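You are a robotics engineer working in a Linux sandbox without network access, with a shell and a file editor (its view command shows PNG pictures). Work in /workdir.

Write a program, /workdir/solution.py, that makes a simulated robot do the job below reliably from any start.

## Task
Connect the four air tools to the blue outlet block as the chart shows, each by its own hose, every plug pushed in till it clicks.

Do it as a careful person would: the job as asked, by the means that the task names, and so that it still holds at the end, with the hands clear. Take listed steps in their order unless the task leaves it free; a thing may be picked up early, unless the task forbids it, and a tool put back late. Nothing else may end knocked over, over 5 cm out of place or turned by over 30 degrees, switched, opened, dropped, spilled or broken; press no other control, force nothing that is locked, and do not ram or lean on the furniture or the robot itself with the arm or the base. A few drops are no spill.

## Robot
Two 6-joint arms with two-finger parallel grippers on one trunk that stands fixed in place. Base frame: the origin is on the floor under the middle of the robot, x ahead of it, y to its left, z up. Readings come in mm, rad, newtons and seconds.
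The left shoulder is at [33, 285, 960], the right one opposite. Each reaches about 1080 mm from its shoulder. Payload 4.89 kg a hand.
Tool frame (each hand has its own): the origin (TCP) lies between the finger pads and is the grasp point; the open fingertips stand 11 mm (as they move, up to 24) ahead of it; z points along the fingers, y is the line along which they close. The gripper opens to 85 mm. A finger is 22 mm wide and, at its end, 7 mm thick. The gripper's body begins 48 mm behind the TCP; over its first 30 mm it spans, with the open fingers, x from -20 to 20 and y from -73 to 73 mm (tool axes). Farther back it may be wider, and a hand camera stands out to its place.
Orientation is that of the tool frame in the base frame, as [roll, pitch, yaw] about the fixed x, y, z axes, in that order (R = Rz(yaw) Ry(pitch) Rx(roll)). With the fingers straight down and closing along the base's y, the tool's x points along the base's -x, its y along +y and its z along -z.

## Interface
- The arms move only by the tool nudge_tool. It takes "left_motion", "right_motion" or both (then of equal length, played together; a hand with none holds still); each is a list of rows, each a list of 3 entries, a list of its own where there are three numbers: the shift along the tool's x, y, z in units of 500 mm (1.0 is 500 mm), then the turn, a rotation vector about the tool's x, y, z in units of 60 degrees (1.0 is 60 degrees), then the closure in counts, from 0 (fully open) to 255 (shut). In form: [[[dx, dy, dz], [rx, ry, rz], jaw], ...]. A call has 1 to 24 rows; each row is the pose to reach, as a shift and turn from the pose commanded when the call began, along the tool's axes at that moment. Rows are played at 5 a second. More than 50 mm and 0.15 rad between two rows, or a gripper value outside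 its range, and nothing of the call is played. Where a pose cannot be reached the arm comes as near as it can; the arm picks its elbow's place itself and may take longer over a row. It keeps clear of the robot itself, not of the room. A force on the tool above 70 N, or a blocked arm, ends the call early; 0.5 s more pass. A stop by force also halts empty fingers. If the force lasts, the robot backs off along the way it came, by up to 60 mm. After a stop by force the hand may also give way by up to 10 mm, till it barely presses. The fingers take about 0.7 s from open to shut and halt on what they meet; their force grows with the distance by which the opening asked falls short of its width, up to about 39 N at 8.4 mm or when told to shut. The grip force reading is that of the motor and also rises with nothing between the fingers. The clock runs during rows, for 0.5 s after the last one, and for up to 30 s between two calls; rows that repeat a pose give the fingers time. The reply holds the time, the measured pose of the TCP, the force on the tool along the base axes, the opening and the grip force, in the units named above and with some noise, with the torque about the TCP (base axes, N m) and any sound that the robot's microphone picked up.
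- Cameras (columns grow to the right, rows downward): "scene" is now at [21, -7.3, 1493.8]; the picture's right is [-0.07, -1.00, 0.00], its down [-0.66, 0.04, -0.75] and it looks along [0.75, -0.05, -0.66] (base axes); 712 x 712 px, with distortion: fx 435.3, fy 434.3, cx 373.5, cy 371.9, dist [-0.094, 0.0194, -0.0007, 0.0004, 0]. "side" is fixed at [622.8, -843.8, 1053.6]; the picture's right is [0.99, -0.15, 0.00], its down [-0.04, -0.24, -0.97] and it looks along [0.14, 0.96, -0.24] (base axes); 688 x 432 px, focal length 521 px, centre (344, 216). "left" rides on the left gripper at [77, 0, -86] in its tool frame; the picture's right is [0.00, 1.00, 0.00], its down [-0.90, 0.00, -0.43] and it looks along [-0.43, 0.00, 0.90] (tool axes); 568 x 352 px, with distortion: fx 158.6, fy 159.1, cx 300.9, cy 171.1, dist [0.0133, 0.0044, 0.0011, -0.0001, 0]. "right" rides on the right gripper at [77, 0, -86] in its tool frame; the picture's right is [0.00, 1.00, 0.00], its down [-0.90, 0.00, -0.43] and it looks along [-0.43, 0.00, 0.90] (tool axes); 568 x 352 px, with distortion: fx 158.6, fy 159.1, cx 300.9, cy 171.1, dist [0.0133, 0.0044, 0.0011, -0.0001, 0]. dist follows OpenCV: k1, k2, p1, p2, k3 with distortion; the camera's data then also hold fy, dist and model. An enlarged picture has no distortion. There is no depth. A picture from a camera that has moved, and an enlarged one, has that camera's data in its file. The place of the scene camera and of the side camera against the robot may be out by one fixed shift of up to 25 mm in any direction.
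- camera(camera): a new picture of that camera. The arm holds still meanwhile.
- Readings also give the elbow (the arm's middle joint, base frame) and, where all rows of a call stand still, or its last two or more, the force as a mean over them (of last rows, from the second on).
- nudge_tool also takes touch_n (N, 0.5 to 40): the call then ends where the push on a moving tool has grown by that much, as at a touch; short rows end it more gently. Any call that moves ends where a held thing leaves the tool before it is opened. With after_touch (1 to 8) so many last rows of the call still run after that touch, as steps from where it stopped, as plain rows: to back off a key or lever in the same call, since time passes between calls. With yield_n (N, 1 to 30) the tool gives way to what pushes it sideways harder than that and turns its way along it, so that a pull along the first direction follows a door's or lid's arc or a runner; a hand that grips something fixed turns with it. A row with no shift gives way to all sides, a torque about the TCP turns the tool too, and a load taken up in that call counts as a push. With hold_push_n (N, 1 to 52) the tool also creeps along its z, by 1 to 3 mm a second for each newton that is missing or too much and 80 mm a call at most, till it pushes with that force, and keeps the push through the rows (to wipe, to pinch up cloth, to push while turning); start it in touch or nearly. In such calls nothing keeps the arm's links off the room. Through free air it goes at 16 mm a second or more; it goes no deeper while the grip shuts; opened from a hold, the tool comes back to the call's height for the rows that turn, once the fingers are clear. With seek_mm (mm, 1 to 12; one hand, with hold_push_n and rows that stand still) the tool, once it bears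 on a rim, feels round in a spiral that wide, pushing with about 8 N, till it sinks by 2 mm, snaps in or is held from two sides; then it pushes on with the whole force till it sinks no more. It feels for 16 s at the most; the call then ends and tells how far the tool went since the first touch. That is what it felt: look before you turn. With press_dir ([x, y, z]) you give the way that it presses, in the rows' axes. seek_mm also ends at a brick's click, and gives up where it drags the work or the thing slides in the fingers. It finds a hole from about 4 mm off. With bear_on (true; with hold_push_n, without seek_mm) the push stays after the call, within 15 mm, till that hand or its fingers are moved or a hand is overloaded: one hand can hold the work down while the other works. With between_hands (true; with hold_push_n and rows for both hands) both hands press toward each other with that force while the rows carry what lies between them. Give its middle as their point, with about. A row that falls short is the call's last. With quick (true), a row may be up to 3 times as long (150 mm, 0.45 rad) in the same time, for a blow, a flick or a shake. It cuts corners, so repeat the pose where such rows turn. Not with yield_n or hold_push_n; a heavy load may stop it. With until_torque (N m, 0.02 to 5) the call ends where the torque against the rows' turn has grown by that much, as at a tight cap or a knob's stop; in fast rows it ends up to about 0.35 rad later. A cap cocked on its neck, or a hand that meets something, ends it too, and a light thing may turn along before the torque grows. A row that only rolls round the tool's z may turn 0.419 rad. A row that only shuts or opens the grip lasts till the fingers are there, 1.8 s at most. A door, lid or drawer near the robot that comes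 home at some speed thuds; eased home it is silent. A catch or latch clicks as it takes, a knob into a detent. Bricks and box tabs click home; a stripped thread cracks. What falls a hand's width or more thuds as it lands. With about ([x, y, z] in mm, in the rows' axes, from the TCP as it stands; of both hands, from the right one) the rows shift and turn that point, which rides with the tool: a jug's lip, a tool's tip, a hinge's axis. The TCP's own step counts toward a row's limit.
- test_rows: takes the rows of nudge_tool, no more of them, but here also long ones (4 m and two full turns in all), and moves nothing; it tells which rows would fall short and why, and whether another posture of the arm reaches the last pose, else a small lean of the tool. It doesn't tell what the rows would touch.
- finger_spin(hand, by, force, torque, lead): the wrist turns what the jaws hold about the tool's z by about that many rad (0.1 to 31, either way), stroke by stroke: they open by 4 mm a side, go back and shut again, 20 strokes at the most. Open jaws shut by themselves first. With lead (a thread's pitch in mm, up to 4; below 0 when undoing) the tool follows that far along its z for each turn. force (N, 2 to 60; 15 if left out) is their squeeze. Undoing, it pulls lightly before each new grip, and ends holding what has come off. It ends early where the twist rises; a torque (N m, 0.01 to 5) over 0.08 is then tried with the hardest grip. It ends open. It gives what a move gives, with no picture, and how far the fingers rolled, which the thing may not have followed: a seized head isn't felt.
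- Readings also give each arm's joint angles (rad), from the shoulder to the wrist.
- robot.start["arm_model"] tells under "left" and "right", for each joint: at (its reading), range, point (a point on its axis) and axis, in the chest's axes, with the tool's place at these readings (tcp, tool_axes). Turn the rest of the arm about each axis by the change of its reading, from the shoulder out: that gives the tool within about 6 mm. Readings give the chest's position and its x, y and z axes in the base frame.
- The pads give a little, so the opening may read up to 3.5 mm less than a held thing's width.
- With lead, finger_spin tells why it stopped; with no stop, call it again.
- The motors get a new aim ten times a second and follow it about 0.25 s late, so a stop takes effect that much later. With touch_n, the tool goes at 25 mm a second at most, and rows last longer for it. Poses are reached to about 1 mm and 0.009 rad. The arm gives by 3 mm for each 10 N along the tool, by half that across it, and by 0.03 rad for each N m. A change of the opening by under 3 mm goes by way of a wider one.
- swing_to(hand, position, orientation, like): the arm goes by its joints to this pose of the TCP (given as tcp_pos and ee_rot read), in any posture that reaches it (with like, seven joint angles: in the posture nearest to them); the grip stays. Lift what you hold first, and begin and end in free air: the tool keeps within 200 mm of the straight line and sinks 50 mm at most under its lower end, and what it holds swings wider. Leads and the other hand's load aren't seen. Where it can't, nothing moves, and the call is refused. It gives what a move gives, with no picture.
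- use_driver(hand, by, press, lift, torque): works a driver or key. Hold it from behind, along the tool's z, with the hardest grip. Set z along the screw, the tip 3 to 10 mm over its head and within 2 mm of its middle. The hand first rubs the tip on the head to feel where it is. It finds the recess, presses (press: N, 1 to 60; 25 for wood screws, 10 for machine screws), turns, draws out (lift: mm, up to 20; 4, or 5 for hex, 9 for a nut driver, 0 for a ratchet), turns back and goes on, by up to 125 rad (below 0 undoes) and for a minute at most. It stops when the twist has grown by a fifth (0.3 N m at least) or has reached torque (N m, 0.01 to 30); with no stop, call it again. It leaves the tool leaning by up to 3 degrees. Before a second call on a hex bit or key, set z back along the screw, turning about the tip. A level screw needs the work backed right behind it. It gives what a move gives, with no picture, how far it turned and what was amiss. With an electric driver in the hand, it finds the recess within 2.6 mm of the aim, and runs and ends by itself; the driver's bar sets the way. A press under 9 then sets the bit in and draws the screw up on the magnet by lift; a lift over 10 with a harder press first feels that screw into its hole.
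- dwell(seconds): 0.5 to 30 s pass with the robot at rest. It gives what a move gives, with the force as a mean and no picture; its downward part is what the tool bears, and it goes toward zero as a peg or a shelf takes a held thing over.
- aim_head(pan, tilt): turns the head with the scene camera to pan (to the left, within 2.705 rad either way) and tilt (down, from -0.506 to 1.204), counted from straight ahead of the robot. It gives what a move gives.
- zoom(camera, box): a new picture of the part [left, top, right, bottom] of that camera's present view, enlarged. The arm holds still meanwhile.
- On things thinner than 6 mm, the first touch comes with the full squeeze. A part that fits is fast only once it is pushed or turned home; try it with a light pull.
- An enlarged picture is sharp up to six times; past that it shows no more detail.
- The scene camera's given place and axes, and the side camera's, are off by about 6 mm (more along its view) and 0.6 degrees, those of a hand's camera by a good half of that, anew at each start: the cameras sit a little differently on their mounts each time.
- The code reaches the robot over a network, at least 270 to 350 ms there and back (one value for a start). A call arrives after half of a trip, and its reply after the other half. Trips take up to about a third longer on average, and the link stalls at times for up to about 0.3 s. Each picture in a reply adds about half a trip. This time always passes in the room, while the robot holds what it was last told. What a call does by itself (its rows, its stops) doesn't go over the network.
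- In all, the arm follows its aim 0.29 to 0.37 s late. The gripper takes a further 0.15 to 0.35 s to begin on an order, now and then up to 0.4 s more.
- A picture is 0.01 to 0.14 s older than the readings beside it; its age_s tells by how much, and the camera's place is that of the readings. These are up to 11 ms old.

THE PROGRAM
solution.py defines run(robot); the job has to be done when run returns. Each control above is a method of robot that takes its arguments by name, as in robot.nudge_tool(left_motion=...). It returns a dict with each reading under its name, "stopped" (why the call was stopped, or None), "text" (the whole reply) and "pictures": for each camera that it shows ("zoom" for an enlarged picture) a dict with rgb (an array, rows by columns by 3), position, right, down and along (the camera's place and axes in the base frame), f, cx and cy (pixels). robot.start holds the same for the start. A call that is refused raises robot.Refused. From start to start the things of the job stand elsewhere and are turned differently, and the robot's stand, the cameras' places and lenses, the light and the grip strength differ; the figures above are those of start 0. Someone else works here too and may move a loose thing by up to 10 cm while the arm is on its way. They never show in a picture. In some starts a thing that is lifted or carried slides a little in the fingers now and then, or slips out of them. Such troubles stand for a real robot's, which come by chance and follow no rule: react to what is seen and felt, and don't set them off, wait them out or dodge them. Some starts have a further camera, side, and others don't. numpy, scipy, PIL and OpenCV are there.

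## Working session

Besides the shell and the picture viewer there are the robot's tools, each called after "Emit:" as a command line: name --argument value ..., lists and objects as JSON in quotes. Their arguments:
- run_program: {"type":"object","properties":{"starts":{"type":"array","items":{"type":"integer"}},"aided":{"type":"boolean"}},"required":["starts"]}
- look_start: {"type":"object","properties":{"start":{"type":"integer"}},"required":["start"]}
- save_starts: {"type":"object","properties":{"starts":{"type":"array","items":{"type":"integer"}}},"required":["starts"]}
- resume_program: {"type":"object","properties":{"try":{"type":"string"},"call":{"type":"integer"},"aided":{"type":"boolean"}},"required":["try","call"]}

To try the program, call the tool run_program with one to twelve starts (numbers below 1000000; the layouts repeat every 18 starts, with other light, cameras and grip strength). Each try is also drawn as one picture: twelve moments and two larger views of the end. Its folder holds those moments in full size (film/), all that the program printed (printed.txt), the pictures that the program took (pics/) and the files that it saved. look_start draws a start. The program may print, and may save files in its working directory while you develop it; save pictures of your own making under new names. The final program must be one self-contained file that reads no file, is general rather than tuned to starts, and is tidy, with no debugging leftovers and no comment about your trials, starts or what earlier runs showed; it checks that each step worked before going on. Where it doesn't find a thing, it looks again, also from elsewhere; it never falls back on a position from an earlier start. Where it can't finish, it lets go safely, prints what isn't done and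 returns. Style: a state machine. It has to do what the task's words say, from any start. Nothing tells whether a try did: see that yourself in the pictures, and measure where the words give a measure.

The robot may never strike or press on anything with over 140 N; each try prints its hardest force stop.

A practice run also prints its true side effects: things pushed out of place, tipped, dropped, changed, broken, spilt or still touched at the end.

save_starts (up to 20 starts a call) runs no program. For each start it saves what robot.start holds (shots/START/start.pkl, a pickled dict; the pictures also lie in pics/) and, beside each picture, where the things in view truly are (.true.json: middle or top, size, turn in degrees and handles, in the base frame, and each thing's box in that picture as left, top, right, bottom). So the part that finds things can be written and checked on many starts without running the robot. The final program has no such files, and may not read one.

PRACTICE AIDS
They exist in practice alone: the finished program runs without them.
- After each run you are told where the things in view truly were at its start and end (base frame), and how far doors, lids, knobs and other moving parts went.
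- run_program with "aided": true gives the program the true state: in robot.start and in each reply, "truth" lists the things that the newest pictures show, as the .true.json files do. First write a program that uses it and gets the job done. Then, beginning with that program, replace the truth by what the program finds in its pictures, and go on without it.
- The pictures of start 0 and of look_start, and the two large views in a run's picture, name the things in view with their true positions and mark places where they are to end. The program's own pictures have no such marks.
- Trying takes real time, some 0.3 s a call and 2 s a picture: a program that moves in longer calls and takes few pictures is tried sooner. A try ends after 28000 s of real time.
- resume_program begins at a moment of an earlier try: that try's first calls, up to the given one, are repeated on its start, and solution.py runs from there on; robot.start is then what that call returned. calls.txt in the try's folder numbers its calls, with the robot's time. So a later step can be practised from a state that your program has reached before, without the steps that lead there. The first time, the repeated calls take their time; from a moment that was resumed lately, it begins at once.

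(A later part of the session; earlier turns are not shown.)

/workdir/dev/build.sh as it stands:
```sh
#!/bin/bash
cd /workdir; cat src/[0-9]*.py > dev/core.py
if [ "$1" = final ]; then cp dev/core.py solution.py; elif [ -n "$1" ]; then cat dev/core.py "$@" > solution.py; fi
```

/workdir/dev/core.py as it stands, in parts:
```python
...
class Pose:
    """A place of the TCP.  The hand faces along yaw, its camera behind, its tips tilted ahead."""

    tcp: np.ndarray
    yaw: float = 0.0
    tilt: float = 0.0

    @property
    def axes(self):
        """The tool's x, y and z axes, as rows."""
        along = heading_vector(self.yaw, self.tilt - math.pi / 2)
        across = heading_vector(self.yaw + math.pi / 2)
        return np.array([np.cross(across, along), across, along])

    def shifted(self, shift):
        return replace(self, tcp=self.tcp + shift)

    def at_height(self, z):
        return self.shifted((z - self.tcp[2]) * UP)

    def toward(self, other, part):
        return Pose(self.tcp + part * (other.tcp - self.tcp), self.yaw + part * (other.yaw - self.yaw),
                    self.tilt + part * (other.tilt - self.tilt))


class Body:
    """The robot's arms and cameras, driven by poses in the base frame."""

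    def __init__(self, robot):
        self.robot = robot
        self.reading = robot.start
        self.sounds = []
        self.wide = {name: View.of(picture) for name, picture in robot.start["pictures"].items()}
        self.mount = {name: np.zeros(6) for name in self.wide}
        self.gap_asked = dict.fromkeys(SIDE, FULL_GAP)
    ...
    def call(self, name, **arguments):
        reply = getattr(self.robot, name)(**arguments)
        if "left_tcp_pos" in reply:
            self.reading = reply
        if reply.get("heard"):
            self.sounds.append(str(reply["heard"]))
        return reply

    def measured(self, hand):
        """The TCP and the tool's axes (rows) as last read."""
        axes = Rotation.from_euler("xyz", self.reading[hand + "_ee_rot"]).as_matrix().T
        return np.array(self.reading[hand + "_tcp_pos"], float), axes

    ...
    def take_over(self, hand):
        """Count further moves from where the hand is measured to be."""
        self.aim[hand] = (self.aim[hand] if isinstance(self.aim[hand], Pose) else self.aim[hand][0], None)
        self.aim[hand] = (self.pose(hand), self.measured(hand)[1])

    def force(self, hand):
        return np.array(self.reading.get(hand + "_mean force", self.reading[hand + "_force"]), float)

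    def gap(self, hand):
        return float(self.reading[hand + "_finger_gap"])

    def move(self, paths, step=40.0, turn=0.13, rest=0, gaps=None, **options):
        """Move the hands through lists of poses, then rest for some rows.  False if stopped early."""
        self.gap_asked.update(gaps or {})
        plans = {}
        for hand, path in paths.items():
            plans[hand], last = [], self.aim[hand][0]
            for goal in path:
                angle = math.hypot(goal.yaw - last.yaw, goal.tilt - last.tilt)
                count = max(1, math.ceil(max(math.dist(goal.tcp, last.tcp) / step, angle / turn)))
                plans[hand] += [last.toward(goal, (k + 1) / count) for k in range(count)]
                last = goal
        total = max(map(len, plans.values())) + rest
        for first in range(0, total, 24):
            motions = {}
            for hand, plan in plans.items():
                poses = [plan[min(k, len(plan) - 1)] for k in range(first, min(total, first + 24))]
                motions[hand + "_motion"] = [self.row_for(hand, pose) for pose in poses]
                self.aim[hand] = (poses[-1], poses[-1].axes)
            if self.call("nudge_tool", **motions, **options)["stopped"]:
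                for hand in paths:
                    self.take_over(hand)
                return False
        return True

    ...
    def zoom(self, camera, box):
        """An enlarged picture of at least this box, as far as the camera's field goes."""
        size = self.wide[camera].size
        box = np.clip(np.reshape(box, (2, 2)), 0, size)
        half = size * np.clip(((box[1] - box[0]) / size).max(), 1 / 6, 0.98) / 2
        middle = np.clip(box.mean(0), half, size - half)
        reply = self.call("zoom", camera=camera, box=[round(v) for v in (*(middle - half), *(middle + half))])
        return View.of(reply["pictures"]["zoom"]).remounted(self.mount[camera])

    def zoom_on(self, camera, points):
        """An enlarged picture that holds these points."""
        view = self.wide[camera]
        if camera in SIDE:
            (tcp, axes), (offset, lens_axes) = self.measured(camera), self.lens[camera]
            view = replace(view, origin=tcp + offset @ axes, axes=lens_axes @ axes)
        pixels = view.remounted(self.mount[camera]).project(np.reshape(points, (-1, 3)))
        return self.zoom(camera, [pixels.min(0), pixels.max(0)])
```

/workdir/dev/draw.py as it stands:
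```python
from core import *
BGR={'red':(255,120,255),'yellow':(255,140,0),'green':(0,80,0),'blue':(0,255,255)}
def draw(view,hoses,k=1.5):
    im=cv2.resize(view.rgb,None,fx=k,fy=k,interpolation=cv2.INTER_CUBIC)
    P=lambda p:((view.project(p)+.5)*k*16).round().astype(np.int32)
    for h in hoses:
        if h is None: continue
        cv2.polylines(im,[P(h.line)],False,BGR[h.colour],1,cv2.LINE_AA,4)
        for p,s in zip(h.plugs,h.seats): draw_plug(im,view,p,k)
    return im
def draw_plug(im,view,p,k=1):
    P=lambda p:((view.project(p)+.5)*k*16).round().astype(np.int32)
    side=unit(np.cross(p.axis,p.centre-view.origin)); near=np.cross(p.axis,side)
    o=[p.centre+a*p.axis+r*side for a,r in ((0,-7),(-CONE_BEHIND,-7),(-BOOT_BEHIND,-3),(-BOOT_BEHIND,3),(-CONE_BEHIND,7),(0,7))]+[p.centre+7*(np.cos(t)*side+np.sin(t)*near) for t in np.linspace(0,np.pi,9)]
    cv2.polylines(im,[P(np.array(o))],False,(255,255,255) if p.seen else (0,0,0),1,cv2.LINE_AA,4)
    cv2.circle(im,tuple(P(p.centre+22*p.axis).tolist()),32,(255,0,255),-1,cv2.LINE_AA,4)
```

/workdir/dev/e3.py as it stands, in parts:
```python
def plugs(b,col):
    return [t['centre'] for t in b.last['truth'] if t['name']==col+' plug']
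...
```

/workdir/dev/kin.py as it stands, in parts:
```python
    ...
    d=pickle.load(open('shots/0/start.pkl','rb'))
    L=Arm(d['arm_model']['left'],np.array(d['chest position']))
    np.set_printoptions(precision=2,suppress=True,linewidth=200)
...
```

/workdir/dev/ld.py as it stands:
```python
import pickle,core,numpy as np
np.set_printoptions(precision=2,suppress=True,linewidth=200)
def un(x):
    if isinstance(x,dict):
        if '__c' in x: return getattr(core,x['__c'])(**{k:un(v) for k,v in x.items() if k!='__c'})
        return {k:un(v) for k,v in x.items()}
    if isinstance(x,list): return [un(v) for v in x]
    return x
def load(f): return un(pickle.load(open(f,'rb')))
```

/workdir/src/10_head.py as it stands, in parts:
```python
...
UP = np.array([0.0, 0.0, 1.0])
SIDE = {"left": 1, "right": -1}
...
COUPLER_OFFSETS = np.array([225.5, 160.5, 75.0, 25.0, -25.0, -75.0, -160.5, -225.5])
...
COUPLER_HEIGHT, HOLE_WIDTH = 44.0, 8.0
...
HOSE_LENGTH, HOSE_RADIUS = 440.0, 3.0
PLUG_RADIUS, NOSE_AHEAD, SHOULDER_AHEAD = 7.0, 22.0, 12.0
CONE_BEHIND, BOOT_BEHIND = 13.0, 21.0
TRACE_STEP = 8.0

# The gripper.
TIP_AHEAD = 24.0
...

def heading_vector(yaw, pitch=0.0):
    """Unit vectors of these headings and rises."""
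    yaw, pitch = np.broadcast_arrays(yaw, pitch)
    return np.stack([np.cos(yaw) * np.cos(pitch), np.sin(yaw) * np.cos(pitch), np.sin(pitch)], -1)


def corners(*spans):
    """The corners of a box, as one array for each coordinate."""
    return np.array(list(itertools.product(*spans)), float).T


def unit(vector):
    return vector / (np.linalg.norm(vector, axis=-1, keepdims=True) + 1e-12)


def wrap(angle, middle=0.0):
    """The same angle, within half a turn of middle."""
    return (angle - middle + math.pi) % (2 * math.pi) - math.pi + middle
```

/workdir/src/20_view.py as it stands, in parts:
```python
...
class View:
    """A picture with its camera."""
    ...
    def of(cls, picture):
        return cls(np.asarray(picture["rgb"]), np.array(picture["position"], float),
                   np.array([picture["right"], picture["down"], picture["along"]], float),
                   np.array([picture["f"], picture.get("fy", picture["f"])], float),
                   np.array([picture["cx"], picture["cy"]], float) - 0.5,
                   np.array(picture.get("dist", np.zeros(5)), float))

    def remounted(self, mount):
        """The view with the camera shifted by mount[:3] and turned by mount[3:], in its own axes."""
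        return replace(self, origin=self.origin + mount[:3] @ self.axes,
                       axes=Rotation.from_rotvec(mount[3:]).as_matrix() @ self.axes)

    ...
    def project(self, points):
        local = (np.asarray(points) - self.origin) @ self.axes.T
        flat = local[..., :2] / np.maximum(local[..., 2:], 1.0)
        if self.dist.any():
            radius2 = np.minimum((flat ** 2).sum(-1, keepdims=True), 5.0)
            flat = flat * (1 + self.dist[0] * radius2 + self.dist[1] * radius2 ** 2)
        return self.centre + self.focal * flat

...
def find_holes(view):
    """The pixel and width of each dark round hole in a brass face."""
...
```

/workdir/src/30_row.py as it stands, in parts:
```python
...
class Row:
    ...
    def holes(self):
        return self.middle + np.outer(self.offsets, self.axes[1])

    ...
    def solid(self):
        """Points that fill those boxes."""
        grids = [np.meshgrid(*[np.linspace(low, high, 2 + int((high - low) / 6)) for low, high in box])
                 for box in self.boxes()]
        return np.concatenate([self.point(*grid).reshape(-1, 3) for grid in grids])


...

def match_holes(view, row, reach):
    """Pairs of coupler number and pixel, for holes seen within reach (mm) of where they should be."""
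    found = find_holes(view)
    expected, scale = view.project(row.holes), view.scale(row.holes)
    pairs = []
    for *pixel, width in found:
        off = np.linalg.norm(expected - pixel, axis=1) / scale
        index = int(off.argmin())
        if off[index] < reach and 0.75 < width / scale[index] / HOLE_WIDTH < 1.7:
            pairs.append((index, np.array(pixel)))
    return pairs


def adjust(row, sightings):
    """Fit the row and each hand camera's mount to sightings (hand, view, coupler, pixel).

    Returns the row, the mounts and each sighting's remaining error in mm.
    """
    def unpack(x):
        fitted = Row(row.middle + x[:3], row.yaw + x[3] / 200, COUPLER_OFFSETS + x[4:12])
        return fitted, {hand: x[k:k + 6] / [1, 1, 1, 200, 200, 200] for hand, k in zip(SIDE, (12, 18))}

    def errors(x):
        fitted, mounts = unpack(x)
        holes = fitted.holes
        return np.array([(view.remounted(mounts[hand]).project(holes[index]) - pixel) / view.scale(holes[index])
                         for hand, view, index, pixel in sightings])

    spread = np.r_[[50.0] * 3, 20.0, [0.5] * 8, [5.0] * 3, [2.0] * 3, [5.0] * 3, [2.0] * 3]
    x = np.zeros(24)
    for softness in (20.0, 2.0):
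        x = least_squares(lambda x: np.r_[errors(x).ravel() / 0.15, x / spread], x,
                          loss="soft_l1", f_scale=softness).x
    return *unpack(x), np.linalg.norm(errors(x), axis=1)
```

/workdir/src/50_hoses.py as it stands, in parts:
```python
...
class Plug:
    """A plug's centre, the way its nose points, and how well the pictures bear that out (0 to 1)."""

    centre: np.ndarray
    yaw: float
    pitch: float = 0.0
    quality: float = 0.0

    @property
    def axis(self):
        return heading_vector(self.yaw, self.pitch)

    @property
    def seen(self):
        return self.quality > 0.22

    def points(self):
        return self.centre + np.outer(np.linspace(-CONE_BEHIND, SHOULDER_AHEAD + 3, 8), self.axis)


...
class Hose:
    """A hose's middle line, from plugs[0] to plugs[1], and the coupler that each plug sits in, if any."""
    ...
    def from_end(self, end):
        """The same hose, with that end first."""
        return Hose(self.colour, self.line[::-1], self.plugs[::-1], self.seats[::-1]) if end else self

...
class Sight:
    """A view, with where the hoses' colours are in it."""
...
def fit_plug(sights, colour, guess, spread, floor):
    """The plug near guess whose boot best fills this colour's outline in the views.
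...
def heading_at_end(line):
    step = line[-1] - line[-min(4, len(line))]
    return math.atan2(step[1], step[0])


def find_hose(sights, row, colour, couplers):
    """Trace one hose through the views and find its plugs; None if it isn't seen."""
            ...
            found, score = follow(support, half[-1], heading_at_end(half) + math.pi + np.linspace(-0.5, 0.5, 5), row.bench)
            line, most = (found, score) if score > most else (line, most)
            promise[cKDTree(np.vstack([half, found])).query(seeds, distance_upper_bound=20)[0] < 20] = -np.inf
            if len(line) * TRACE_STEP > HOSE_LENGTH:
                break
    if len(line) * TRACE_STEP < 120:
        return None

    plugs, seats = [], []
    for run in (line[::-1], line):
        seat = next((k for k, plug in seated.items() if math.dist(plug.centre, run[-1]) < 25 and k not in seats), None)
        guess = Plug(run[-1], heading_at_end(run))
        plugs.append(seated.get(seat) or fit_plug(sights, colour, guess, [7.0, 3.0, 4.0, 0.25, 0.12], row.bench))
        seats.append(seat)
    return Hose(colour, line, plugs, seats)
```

```bash
cd /workdir/src && python - <<'EOF'
s=open('50_hoses.py').read()
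old=s[s.index("    plugs, seats = [], []\n"):]
new='''    plugs, seats = [], []
    for _ in range(2):
        line = line[::-1]
        seat = next((k for k, plug in seated.items() if math.dist(plug.centre, line[-1]) < 30 and k not in seats), None)
        guess = Plug(np.r_[line[-1, :2], min(line[-1, 2], line[-6, 2] + 4)], heading_at_end(line))
        plug = seated.get(seat) or fit_plug(sights, colour, guess, [7.0, 3.0, 4.0, 0.25, 0.1], row.bench)
        if plug.seen:
            boot = plug.centre + np.outer(TRACE_STEP * np.arange(-3, 1), plug.axis)
            line = np.vstack([line[:len(line) - 10 + np.linalg.norm(line[-10:] - boot[0], axis=1).argmin()], boot])
        plugs.append(plug)
        seats.append(seat)
    return Hose(colour, line, plugs, seats)


'''
s=s.replace(old,new)
open('50_hoses.py','w').write(s)
s=open('10_head.py').read()
s=s[:s.index("# The gripper.")]+'''# The gripper: its openings, and its half widths (the gap aside) at some heights over the tips.
TIP_AHEAD = 24.0
FULL_GAP, PLUG_GAP, HOSE_GAP = 85.0, 24.0, 16.0
PROFILE_HEIGHT = [0.0, 7.0, 8.0, 38.0, 44.0, 50.0, 75.0, 94.0]
PROFILE_X = [11.0, 11.0, 11.0, 11.0, 16.0, 16.0, 20.0, 20.0]
PROFILE_Y = [7.0, 7.0, 13.5, 13.5, 26.5, 34.5, 43.5, 51.5]

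# The arms: a wrist's links, the longest useful stretch of upper arm and forearm, and N per mm of give.
WRIST_BEHIND, WRIST_ASIDE, WRIST_LINK = 242.0, 134.0, 100.0
STRETCH, ROLL_LIMIT, STIFFNESS = 796.0, 2.85, 3.3
TILTS = np.radians([0.0, 6.0, 12.0])

# Heights over the bench for a carried plug and an empty hand; a nose's distance from its hole before the push.
CARRY_HEIGHT, TRAVEL_HEIGHT, STAND_OFF = 72.0, 125.0, 14.0


'''+s[s.index("def heading_vector"):]
open('10_head.py','w').write(s)
EOF
cat > 55_plan.py <<'EOF'
# ---------------------------------------------------------------------------------------
# Planning
# ---------------------------------------------------------------------------------------

@dataclass
class Pose:
    """A place of the TCP.  The hand faces along yaw, its camera behind, its tips tilted ahead."""

    tcp: np.ndarray
    yaw: float = 0.0
    tilt: float = 0.0

    @property
    def axes(self):
        """The tool's x, y and z axes, as rows."""
        along = heading_vector(self.yaw, self.tilt - math.pi / 2)
        across = heading_vector(self.yaw + math.pi / 2)
        return np.array([np.cross(across, along), across, along])

    def shifted(self, shift):
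        return replace(self, tcp=self.tcp + shift)

    def at_height(self, z):
        return self.shifted((z - self.tcp[2]) * UP)

    def backed(self, distance):
        return self.shifted(-distance * self.axes[2])

    def toward(self, other, part):
        return Pose(self.tcp + part * (other.tcp - self.tcp), self.yaw + part * (other.yaw - self.yaw),
                    self.tilt + part * (other.tilt - self.tilt))


@dataclass
class Hold:
    """How a plug or hose sits in a hand: its place in the tool frame, and the tilt at which it is level."""

    hand: str
    place: np.ndarray
    tilt: float

    @classmethod
    def deepest(cls, hand, tilt, radius):
        """The hold in which the fingertips just reach what a thing of this radius lies on."""
        depth = TIP_AHEAD - radius
        offset = [2.0 + depth * math.sin(tilt), 0.0, -depth * math.cos(tilt) - PROFILE_X[0] * math.sin(tilt)]
        return cls(hand, Pose(np.zeros(3), 0.0, tilt).axes @ offset, tilt)

    def pose_for(self, point, yaw, pitch=0.0):
        """The hand's pose that has the held thing at this point."""
        pose = Pose(point, wrap(yaw, -0.25 * SIDE[self.hand]), self.tilt + pitch)
        return pose.shifted(-self.place @ pose.axes)

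    def plug_at(self, pose):
        return Plug(pose.tcp + self.place @ pose.axes, pose.yaw, pose.tilt - self.tilt)


@dataclass
class Task:
    """Take the first plug of a hose to its coupler; or, with a path, take it or its hose to a free place."""

    hose: Hose
    coupler: int
    hold: Hold
    grip: Pose
    by_plug: bool = True
    path: list = None

    @property
    def gap(self):
        return PLUG_GAP if self.by_plug else HOSE_GAP


def balls(points, radius):
    return np.column_stack([points, np.full(len(points), radius)])


def hose_balls(hose, skip=range(0)):
    """A hose and its plugs as balls (x, y, z, radius), but for some numbers along its line."""
    line = np.repeat(hose.line, 2, axis=0)
    line = (line[1:] + line[:-1]) / 2
    parts = [balls(line[[k // 2 not in skip for k in range(len(line))]], HOSE_RADIUS)]
    parts += [balls(plug.points(), PLUG_RADIUS + 0.5)
              for plug, index in zip(hose.plugs, (0, len(hose.line) - 1)) if plug.seen and index not in skip]
    return np.vstack(parts)


def clearance(pose, gap, obstacles):
    """The room between these balls and a gripper that comes along its fingers to this pose."""
    local, radius = (obstacles[:, :3] - pose.tcp) @ pose.axes.T, obstacles[:, 3]
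    height = TIP_AHEAD - local[:, 2]
    x = np.abs(local[:, 0]) - np.interp(height, PROFILE_HEIGHT, PROFILE_X)
    y = np.abs(local[:, 1]) - np.interp(height, PROFILE_HEIGHT, PROFILE_Y) - gap / 2
    return (np.maximum(np.hypot(np.maximum(x, 0), np.maximum(y, 0)), -height) - radius).min()


def settled(plug, bench):
    """The plug; level and on the bench, if the pictures say so as nearly as they can."""
    if plug.centre[2] < bench + PLUG_RADIUS + 4:
        return replace(plug, centre=np.r_[plug.centre[:2], bench + PLUG_RADIUS], pitch=0.0)
    return plug


class Planner:
    """Chooses what to do next with the hoses as they were last seen."""

    def __init__(self, row, shoulders, connections, hoses):
        self.row, self.shoulders, self.connections, self.hoses = row, shoulders, connections, hoses
        self.solid = balls(row.solid(), 3.0)

    def reaches(self, hand, pose):
        along = pose.axes[2]
        wrist = pose.tcp - WRIST_BEHIND * along - self.shoulders[hand]
        swing = math.atan2(wrist[1], wrist[0]) + SIDE[hand] * math.asin(WRIST_ASIDE / math.hypot(*wrist[:2]))
        outward = heading_vector(swing)
        link = unit(np.cross(heading_vector(swing + math.pi / 2), along))
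        arm = wrist - math.copysign(WRIST_LINK, link @ outward) * link
        return math.hypot(arm @ outward, arm[2]) < STRETCH and abs(pose.yaw - swing) < ROLL_LIMIT

    def others(self, hose):
        return [other for other in self.hoses if other.colour != hose.colour]

    def obstacles(self, hose, skip):
        return np.vstack([self.solid, hose_balls(hose, skip), *map(hose_balls, self.others(hose))])

    def coupler_for(self, hose):
        """The coupler for a hose's first plug: the one still free, or else the one on its side."""
        couplers = self.connections[hose.colour]
        if hose.seats[1] is not None:
            return next(k for k in couplers if k != hose.seats[1])
        first, last = self.row.local(hose.line[[0, -1]])[:, 1]
        return couplers[0] if first > last else couplers[1]

    def plug_holds(self, plug, coupler=None):
        """The holds in which one hand reaches this plug and that coupler, the handiest first."""
        left = plug.centre[1] + self.row.holes[coupler][1] if coupler is not None else plug.centre[1]
        for tilt, hand in itertools.product(TILTS, sorted(SIDE, key=lambda hand: -SIDE[hand] * left)):
            hold = Hold.deepest(hand, tilt, PLUG_RADIUS)
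            poses = [hold.pose_for(plug.centre, plug.yaw, plug.pitch)]
            if coupler is not None:
                poses.append(hold.pose_for(self.row.holes[coupler], self.row.yaw))
            if all(self.reaches(hand, pose) and self.reaches(hand, pose.backed(70)) for pose in poses):
                yield hold

    def plug_grips(self, hose, coupler=None):
        """The holds and poses in which the fingers get at a hose's first plug."""
        plug = settled(hose.plugs[0], self.row.bench)
        obstacles = self.obstacles(hose, range(9))
        above = obstacles[obstacles[:, 2] > plug.centre[2] + 5]
        nose = plug.centre[:2] + np.outer([SHOULDER_AHEAD, NOSE_AHEAD], plug.axis[:2])
        covered = cKDTree(above[:, :2]).query(nose)[0].min() < 6 and not self.in_mouth(plug)
        if plug.seen and abs(plug.pitch) < 0.5 and not covered:
            for hold in self.plug_holds(plug, coupler):
                grip = hold.pose_for(plug.centre, plug.yaw, plug.pitch)
                if clearance(grip, PLUG_GAP, obstacles) > 0.5:
                    yield hold, grip

    def hose_grips(self, hose):
        """The holds and poses in which the fingers get at a hose, each with its distance from the first plug."""
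        for index in range(5, len(hose.line) - 12):
            way = unit(hose.line[index - 1] - hose.line[index + 1])
            point = hose.line[index] - UP * np.clip(hose.line[index, 2] - self.row.bench - HOSE_RADIUS, 0, 3)
            obstacles = self.obstacles(hose, range(index - 5, index + 6))
            hands = sorted(SIDE, key=lambda hand: -SIDE[hand] * point[1])
            for hand, turn in itertools.product(hands, (0.0, math.pi)):
                hold = Hold.deepest(hand, 0.0, HOSE_RADIUS)
                grip = hold.pose_for(point, math.atan2(way[1], way[0]) + turn)
                if abs(way[2]) < 0.45 and self.reaches(hand, grip) and clearance(grip, HOSE_GAP, obstacles) > 2:
                    yield hold, grip, index * TRACE_STEP, turn

    def in_mouth(self, plug):
        """Whether a plug's nose is in a coupler."""
        return np.linalg.norm(self.row.holes - plug.centre - NOSE_AHEAD * plug.axis, axis=1).min() < 12

    def laying_path(self, hose, hold, grip, lead=0.0, turn=0.0):
        """The poses that lay a hose's first plug, held lead mm from it, at the freest place; or None."""
        row, trail, seated = self.row, min(lead, 120.0), hose.seats[1] is not None
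        ahead, left = np.meshgrid(np.arange(-170, -59, 10.0), np.arange(-340, 341, 10.0))
        places = row.point(ahead, left, PLUG_RADIUS if lead == 0 else HOSE_RADIUS + 4).reshape(-1, 3)
        anchor = hose.line[-15] if seated else hose.line[-1]
        ways = unit((places - anchor) * [1, 1, 0])
        spots = places - trail * ways
        near = cKDTree(self.obstacles(hose, range(len(hose.line) - 25))[:, :2])
        span = np.linalg.norm(places - hose.line[-1], axis=1)
        merit = (np.minimum(near.query(places[:, :2])[0], 55) + np.minimum(near.query(spots[:, :2])[0], 25)
                 - 0.03 * np.linalg.norm(places - hose.line[0], axis=1)
                 - 0.15 * np.maximum(span - HOSE_LENGTH, 0) - 0.1 * np.maximum(330 - span, 0))
        lift = np.clip(lead + 30, CARRY_HEIGHT, 140.0)
        tether = 0.93 * (HOSE_LENGTH + BOOT_BEHIND - lead)
        coupler = self.coupler_for(hose)
        for index in np.argsort(-merit):
            place, way, spot = places[index], ways[index], spots[index]
            yaw = math.atan2(way[1], way[0])
            points = [spot + (1.2 * trail + 15) * way + (lift - 7) * UP, spot + 0.3 * trail * way + 0.6 * lift * UP, spot]
            if seated and max(math.dist(point, hose.line[-6]) for point in points) > tether - 20:
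                continue
            path = [hold.pose_for(point, yaw + turn) for point in points]
            if (row.local(np.array(points))[:, 0].max() < -45 and all(self.reaches(hold.hand, pose) for pose in path)
                    and any(self.plug_holds(Plug(place, yaw), coupler))):
                return [*self.way_out(grip, path[0].tcp[2]), *path]
        return None

    def way_out(self, grip, z):
        """The poses that lift a hand from this grip to z and bring it in front of the couplers."""
        ahead = max(self.row.local(grip.tcp)[0] + 55, 0.0) * self.row.axes[0]
        lifted = grip.backed(max(self.row.bench + CARRY_HEIGHT + 17 - grip.tcp[2], 10.0))
        return [lifted, lifted.shifted(-ahead).at_height(z)]

    def connection(self, hose):
        coupler = self.coupler_for(hose)
        return next((Task(hose, coupler, hold, grip) for hold, grip in self.plug_grips(hose, coupler)), None)

    def relocation(self, hose, spurned):
        """A task that frees a hose's first plug, passing over so many stretches of the hose first."""
        grips = itertools.chain(((hold, grip, 0.0, 0.0) for hold, grip in self.plug_grips(hose)), self.hose_grips(hose))
        task, nearest = None, 0.0
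        for hold, grip, lead, turn in grips:
            path = self.laying_path(hose, hold, grip, lead, turn) if lead >= nearest else None
            if path:
                task = Task(hose, self.coupler_for(hose), hold, grip, lead == 0, path)
                spurned, nearest = spurned - 1, lead + 25
                if spurned < 0:
                    break
        return task

    def cost(self, hose):
        """How little it is the turn of a hose's first plug."""
        if hose.seats[1] is not None:
            return -300.0
        row, cost = self.row, 0.0
        high, low = row.offsets[self.connections[hose.colour]]
        for other in self.others(hose):
            apart, nearest = cKDTree(hose.line[:, :2]).query(other.line[:, :2])
            cost += 40 * np.any((apart < 7) & (other.line[:, 2] > hose.line[nearest, 2] + 1.5) & (other.seats == [None, None]))
            cost += 20 * sum(seat is None and low - 35 < row.local(plug.centre)[1] < high + 35
                             for plug, seat in zip(other.plugs, other.seats))
        cost -= 25 * sum(abs(row.local(plug.centre)[1]) < 250 for plug in hose.plugs)
        return cost + 0.1 * (HOSE_LENGTH - math.dist(row.holes[self.coupler_for(hose)], hose.line[-1]))

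    def next_task(self, setbacks):
        """The best task, given how often each coupler's plug has been tried in vain; or None."""
        choices = []
        for hose in (hose.from_end(end) for hose in self.hoses for end in (0, 1) if hose.seats[end] is None):
            tries = setbacks[self.coupler_for(hose)]
            task = self.connection(hose) if tries % 3 < 2 else None
            choices.append((self.cost(hose) + 120 * (task is None) + 70 * tries + 150 * (not hose.whole), hose, task, tries))
        for _, hose, task, tries in sorted(choices, key=lambda choice: choice[0]):
            task = task or self.relocation(hose, tries // 2 % 3)
            if task:
                return task
        return None


EOF
cat > 60_body.py <<'EOF'
# ---------------------------------------------------------------------------------------
# Arms and cameras
# ---------------------------------------------------------------------------------------

class Body:
    """The robot's arms and cameras, driven by poses in the base frame."""

    def __init__(self, robot):
        self.robot = robot
        self.reading = start = robot.start
        self.sounds = ""
        self.wide = {name: View.of(picture) for name, picture in start["pictures"].items()}
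        self.mount = {name: np.zeros(6) for name in self.wide}
        self.gap_asked = dict.fromkeys(SIDE, FULL_GAP)
        self.aim = {hand: Pose(np.zeros(3)) for hand in SIDE}
        self.aim_axes, self.lens, self.shoulders = {}, {}, {}
        for hand in SIDE:
            self.take_over(hand)
            tcp, axes = self.measured(hand)
            self.lens[hand] = (axes @ (self.wide[hand].origin - tcp), self.wide[hand].axes @ axes.T)
            self.shoulders[hand] = (np.array(start["chest position"])
                                    + np.array(start["arm_model"][hand]["point"][0]) @ start["chest axes"])

    def call(self, name, **arguments):
        reply = getattr(self.robot, name)(**arguments)
        if "left_tcp_pos" in reply:
            self.reading = reply
        self.sounds += str(reply.get("heard") or "")
        return reply

    def measured(self, hand):
        """The TCP and the tool's axes (rows) as last read."""
        axes = Rotation.from_euler("xyz", self.reading[hand + "_ee_rot"]).as_matrix().T
        return np.array(self.reading[hand + "_tcp_pos"], float), axes

    def pose(self, hand):
        tcp, axes = self.measured(hand)
        yaw = wrap(math.atan2(axes[1, 1], axes[1, 0]) - math.pi / 2, self.aim[hand].yaw)
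        return Pose(tcp, yaw, math.atan2(axes[2] @ heading_vector(yaw), -axes[2, 2]))

    def take_over(self, hand):
        """Count further moves from where the hand is measured to be."""
        self.aim[hand], self.aim_axes[hand] = self.pose(hand), self.measured(hand)[1]

    def force(self, hand):
        return np.array(self.reading.get(hand + "_mean force", self.reading[hand + "_force"]), float)

    def gap(self, hand):
        return float(self.reading[hand + "_finger_gap"])

    def move(self, paths, step=45.0, rest=0, gaps=None, **options):
        """Move the hands through lists of poses, then rest for some rows.  False if stopped early."""
        self.gap_asked.update(gaps or {})
        plans = {}
        for hand, path in paths.items():
            plans[hand], last = [], self.aim[hand]
            for goal in path:
                angle = math.hypot(goal.yaw - last.yaw, goal.tilt - last.tilt)
                count = max(1, math.ceil(max(math.dist(goal.tcp, last.tcp) / step, angle / 0.135)))
                plans[hand] += [last.toward(goal, (k + 1) / count) for k in range(count)]
                last = goal
        total = max(map(len, plans.values())) + rest
        for first in range(0, total, 24):
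            motions = {}
            for hand, plan in plans.items():
                poses = [plan[min(k, len(plan) - 1)] for k in range(first, min(total, first + 24))]
                motions[hand + "_motion"] = [self.row_for(hand, pose) for pose in poses]
                self.aim[hand], self.aim_axes[hand] = poses[-1], poses[-1].axes
            if self.call("nudge_tool", **motions, **options)["stopped"]:
                for hand in paths:
                    self.take_over(hand)
                return False
        return True

    def row_for(self, hand, pose):
        axes = self.aim_axes[hand]
        shift = axes @ (pose.tcp - self.aim[hand].tcp) / 500
        turn = Rotation.from_matrix(axes @ pose.axes.T).as_rotvec() / math.radians(60)
        closure = np.interp(self.gap_asked[hand], [0, 13.3, 27, 35, FULL_GAP], [255, 215, 175, 150, 0])
        return [shift.tolist(), turn.tolist(), round(closure)]

    def grip(self, hand, gap):
        """Work the fingers, and give the opening at which they end."""
        self.move({hand: [self.aim[hand]]}, rest=3, gaps={hand: gap})
        return self.gap(hand)

    def settle(self, hand, goal):
        """Go to a pose nearby, taking out what earlier moves have left undone.  True if there."""
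        for _ in range(3):
            tcp, axes = self.measured(hand)
            if math.dist(tcp, goal.tcp) < 0.6 and np.abs(axes - goal.axes).max() < 0.012:
                break
            self.take_over(hand)
            self.move({hand: [goal]}, step=15.0, rest=2)
        return math.dist(self.measured(hand)[0], goal.tcp) < 2.0

    def press(self, hand, way, force, tare):
        """Shift the hand along a way till it pushes with this force (below 0: pulls).  True if it does."""
        for _ in range(4):
            missing = force + (self.force(hand) - tare) @ way
            if abs(missing) < 1.5:
                return True
            self.move({hand: [self.aim[hand].shifted(way * missing / STIFFNESS)]}, step=1.5, rest=3)
        return False

    def camera_pose(self, hand, eye, yaw, tilt):
        """The pose that has the hand's camera at this point."""
        pose = Pose(eye, yaw, tilt)
        return pose.shifted(-self.lens[hand][0] @ pose.axes)

    def look(self, camera):
        self.wide[camera] = View.of(self.call("camera", camera=camera)["pictures"][camera])
        return self.wide[camera].remounted(self.mount[camera])

    def zoom(self, camera, box):
        """An enlarged picture of at least this box, as far as the camera's field goes."""
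        size = self.wide[camera].size
        box = np.clip(np.reshape(box, (2, 2)), 0, size)
        half = size * np.clip(((box[1] - box[0]) / size).max(), 1 / 6, 0.98) / 2
        middle = np.clip(box.mean(0), half, size - half)
        reply = self.call("zoom", camera=camera, box=[round(v) for v in (*(middle - half), *(middle + half))])
        return View.of(reply["pictures"]["zoom"]).remounted(self.mount[camera])

    def zoom_on(self, camera, points):
        """An enlarged picture that holds these points."""
        view = self.wide[camera]
        if camera in SIDE:
            (tcp, axes), (offset, lens_axes) = self.measured(camera), self.lens[camera]
            view = replace(view, origin=tcp + offset @ axes, axes=lens_axes @ axes)
        pixels = view.remounted(self.mount[camera]).project(np.reshape(points, (-1, 3)))
        return self.zoom(camera, [pixels.min(0), pixels.max(0)])

    def zoom_round(self, camera, point, reach):
        return self.zoom_on(camera, point + corners(*[(-reach, reach)] * 2, (0,)).T)


EOF
python - <<'EOF'
s=open('/workdir/src/30_row.py').read()
old=s[s.index("def match_holes"):s.index("def adjust")]
new='''def match_holes(row, views):
    """Sightings (hand, view, coupler, pixel) of the holes in the hands' views; the row may be well off."""
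    found = [(hand, view, find_holes(view)) for hand, view in views]

    def misses(view, holes, shifts):
        """For each shift, each found hole's distance (mm) from each coupler."""
        points = row.holes + shifts[:, None]
        scale = view.scale(points)[:, None]
        apart = np.linalg.norm(view.project(points)[:, None] - holes[:, None, :2], axis=-1) / scale
        return np.where(np.abs(holes[:, None, 2] / scale / HOLE_WIDTH - 1.2) < 0.5, apart, np.inf)

    shifts = corners(*[np.arange(-42, 43, 6)] * 3).T
    shift = shifts[[sum(np.minimum(misses(view, holes, shifts).min(-1), 16).sum(-1) for _, view, holes in found).argmin()]]
    return [(hand, view, int(apart.argmin()), hole[:2]) for hand, view, holes in found
            for hole, apart in zip(holes, misses(view, holes, shift)[0]) if apart.min() < 16]


'''
s=s.replace(old,new)
open('/workdir/src/30_row.py','w').write(s)
EOF
cd ../dev && ./build.sh && cat > t6.py <<'EOF'
from ld import *
from draw import *
import collections,time
CON={'yellow':[1,5],'blue':[4,7],'red':[0,3],'green':[2,6]}
SH={'left':np.array([60,420,960.]),'right':np.array([60,-420,960.])}
for s in (18,19,20):
    D=load(f'../runs/007_start{s}/d.pkl')
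    S=match_holes(D['row0'],D['cal']); row,m,err=adjust(D['row0'],S); print(len(S),row,err.max(),[''.join(str(x[2]) for x in S if x[1] is v) for h,v in D['cal']])
    row=D['row']; row.offsets=COUPLER_OFFSETS
    S=[Sight(v) for h,v in D['survey']]
    H=[find_hose(S,row,c,CON[c]) for c in CON]
    P=Planner(row,SH,CON,H)
    for h in H:
        for e in (0,1):
            hh=h.from_end(e); t0=time.time(); t=P.connection(hh); r=P.relocation(hh,0)
            print(h.colour,len(h.line),row.local(hh.line[0]).round(),'cost %.0f'%P.cost(hh),t and (t.coupler,t.hold.hand,round(t.hold.tilt,2)),'| reloc',r and (r.by_plug,r.hold.hand,row.local(r.grip.tcp).round(),row.local(r.path[-1].tcp).round(),round(r.path[-1].yaw,2)),'%.1fs'%(time.time()-t0))
EOF
python t6.py
```

```text
23 Row(middle=array([883.24, -39.94, 784.67]), yaw=np.float64(-0.0010888244938173184), offsets=array([ 224.1 ,  159.47,   74.9 ,   25.1 ,  -24.91,  -74.72, -159.74, -224.82])) 0.2117416857343474 ['3012', '67345', '1', '576', '201', '756', '10', '56']
yellow 61 [-71. 199.   7.] cost -5 (1, 'left', np.float64(0.0)) | reloc (True, 'left', array([-70., 197.,  24.]), array([-70., 138.,  24.]), 1.7) 0.0s
yellow 61 [ -16. -275.    7.] cost 10 (5, 'right', np.float64(0.0)) | reloc (True, 'right', array([ -16., -273.,   24.]), array([ -80., -238.,   24.]), -1.59) 0.0s
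blue 61 [-155. -333.    7.] cost 17 (7, 'right', np.float64(0.0)) | reloc (True, 'right', array([-156., -331.,   24.]), array([-160., -288.,   24.]), -1.51) 0.0s
blue 61 [-186.  145.    7.] cost 24 (4, 'right', np.float64(0.1)) | reloc (True, 'left', array([-186.,  143.,   24.]), array([-170.,   98.,   24.]), 1.6) 0.0s
red 61 [-49. 359.   7.] cost 25 (0, 'left', np.float64(0.0)) | reloc (True, 'left', array([-49., 357.,  24.]), array([-60., 318.,  24.]), 1.72) 0.0s
red 61 [   7. -115.    7.] cost 25 None | reloc (False, 'left', array([-40., 256.,  24.]), array([-105.,  167.,   28.]), -1.86) 0.1s
green 62 [ -35. -200.    7.] cost -6 None | reloc (False, 'right', array([ -51., -137.,   24.]), array([ -91., -105.,   28.]), -1.4) 0.0s
green 62 [-154.  264.    7.] cost 11 (2, 'left', np.float64(0.1)) | reloc (True, 'left', array([-154.,  262.,   24.]), array([-130.,  228.,   24.]), 1.79) 0.0s
24 Row(middle=array([782.79,   9.49, 784.38]), yaw=np.float64(0.0034373504455449885), offsets=array([ 225.16,  160.09,   75.  ,   24.92,  -25.12,  -75.  , -160.08, -224.89])) 0.17483375060240933 ['01234', '7456', '12', '67', '021', '675', '210', '76']
yellow 62 [ -92. -147.    7.] cost 17 (5, 'right', np.float64(0.0)) | reloc (True, 'right', array([ -93., -145.,   24.]), array([-90., -98.,  24.]), -1.54) 0.0s
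yellow 62 [-102.  333.    7.] cost 27 (1, 'left', np.float64(0.0)) | reloc (True, 'left', array([-102.,  331.,   24.]), array([-80., 288.,  24.]), 1.55) 0.0s
blue 61 [-161. -319.    7.] cost 36 (7, 'right', np.float64(0.0)) | reloc (True, 'right', array([-161., -317.,   24.]), array([-170., -278.,   24.]), -1.53) 0.0s
blue 61 [-187.  160.    7.] cost 45 (4, 'left', np.float64(0.0)) | reloc (True, 'left', array([-187.,  158.,   24.]), array([-60., 128.,  24.]), 1.35) 0.0s
red 61 [ 21. 363.   7.] cost 5 (0, 'left', np.float64(0.0)) | reloc (True, 'left', array([ 20., 361.,  24.]), array([-60., 318.,  24.]), 1.65) 0.0s
red 61 [ -27. -110.    7.] cost 5 None | reloc None 0.1s
green 61 [-140.  380.    7.] cost 35 (2, 'left', np.float64(0.0)) | reloc (True, 'left', array([-140.,  378.,   24.]), array([-160.,  338.,   24.]), 1.59) 0.0s
green 61 [-154.  -99.    7.] cost 3 None | reloc (False, 'right', array([-153.,  -40.,   24.]), array([-140.,   68.,   28.]), -1.57) 0.0s
26 Row(middle=array([882.37,   9.59, 784.2 ]), yaw=np.float64(0.0018465115018131122), offsets=array([ 225.57,  160.44,   75.12,   25.02,  -25.1 ,  -75.16, -160.38, -225.52])) 0.24198519407217164 ['01234', '4567', '012', '76', '012', '567', '210', '765']
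yellow 62 [-96. 320.   7.] cost 47 (1, 'left', np.float64(0.0)) | reloc (True, 'left', array([-96., 318.,  24.]), array([-139.,  268.,   24.]), 1.84) 0.0s
yellow 62 [ -26. -151.    7.] cost 38 None | reloc (False, 'left', array([-72.,  33.,  24.]), array([-106.,   52.,   28.]), -1.61) 0.1s
blue 61 [-40. 344.   7.] cost 79 (4, 'left', np.float64(0.21)) | reloc (True, 'left', array([-41., 342.,  24.]), array([-160.,  318.,   24.]), 1.54) 0.0s
blue 61 [-172. -114.    7.] cost 42 None | reloc (False, 'left', array([-142.,   55.,   24.]), array([-97.,  40.,  28.]), -1.76) 0.1s
red 62 [ -73. -180.    8.] cost 12 (3, 'right', np.float64(0.21)) | reloc (True, 'right', array([ -73., -178.,   24.]), array([-100., -128.,   24.]), -1.81) 0.0s
red 62 [  5. 293.   7.] cost -2 (0, 'left', np.float64(0.0)) | reloc (True, 'left', array([  5., 291.,  24.]), array([-160.,  248.,   24.]), 1.77) 0.0s
green 62 [-150.  179.    7.] cost 36 (2, 'left', np.float64(0.0)) | reloc (True, 'left', array([-150.,  177.,   24.]), array([-170.,  128.,   24.]), 1.5) 0.0s
green 62 [-200. -298.    7.] cost 42 (6, 'right', np.float64(0.0)) | reloc (True, 'right', array([-200., -296.,   24.]), array([-170., -258.,   24.]), -1.61) 0.0s
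```

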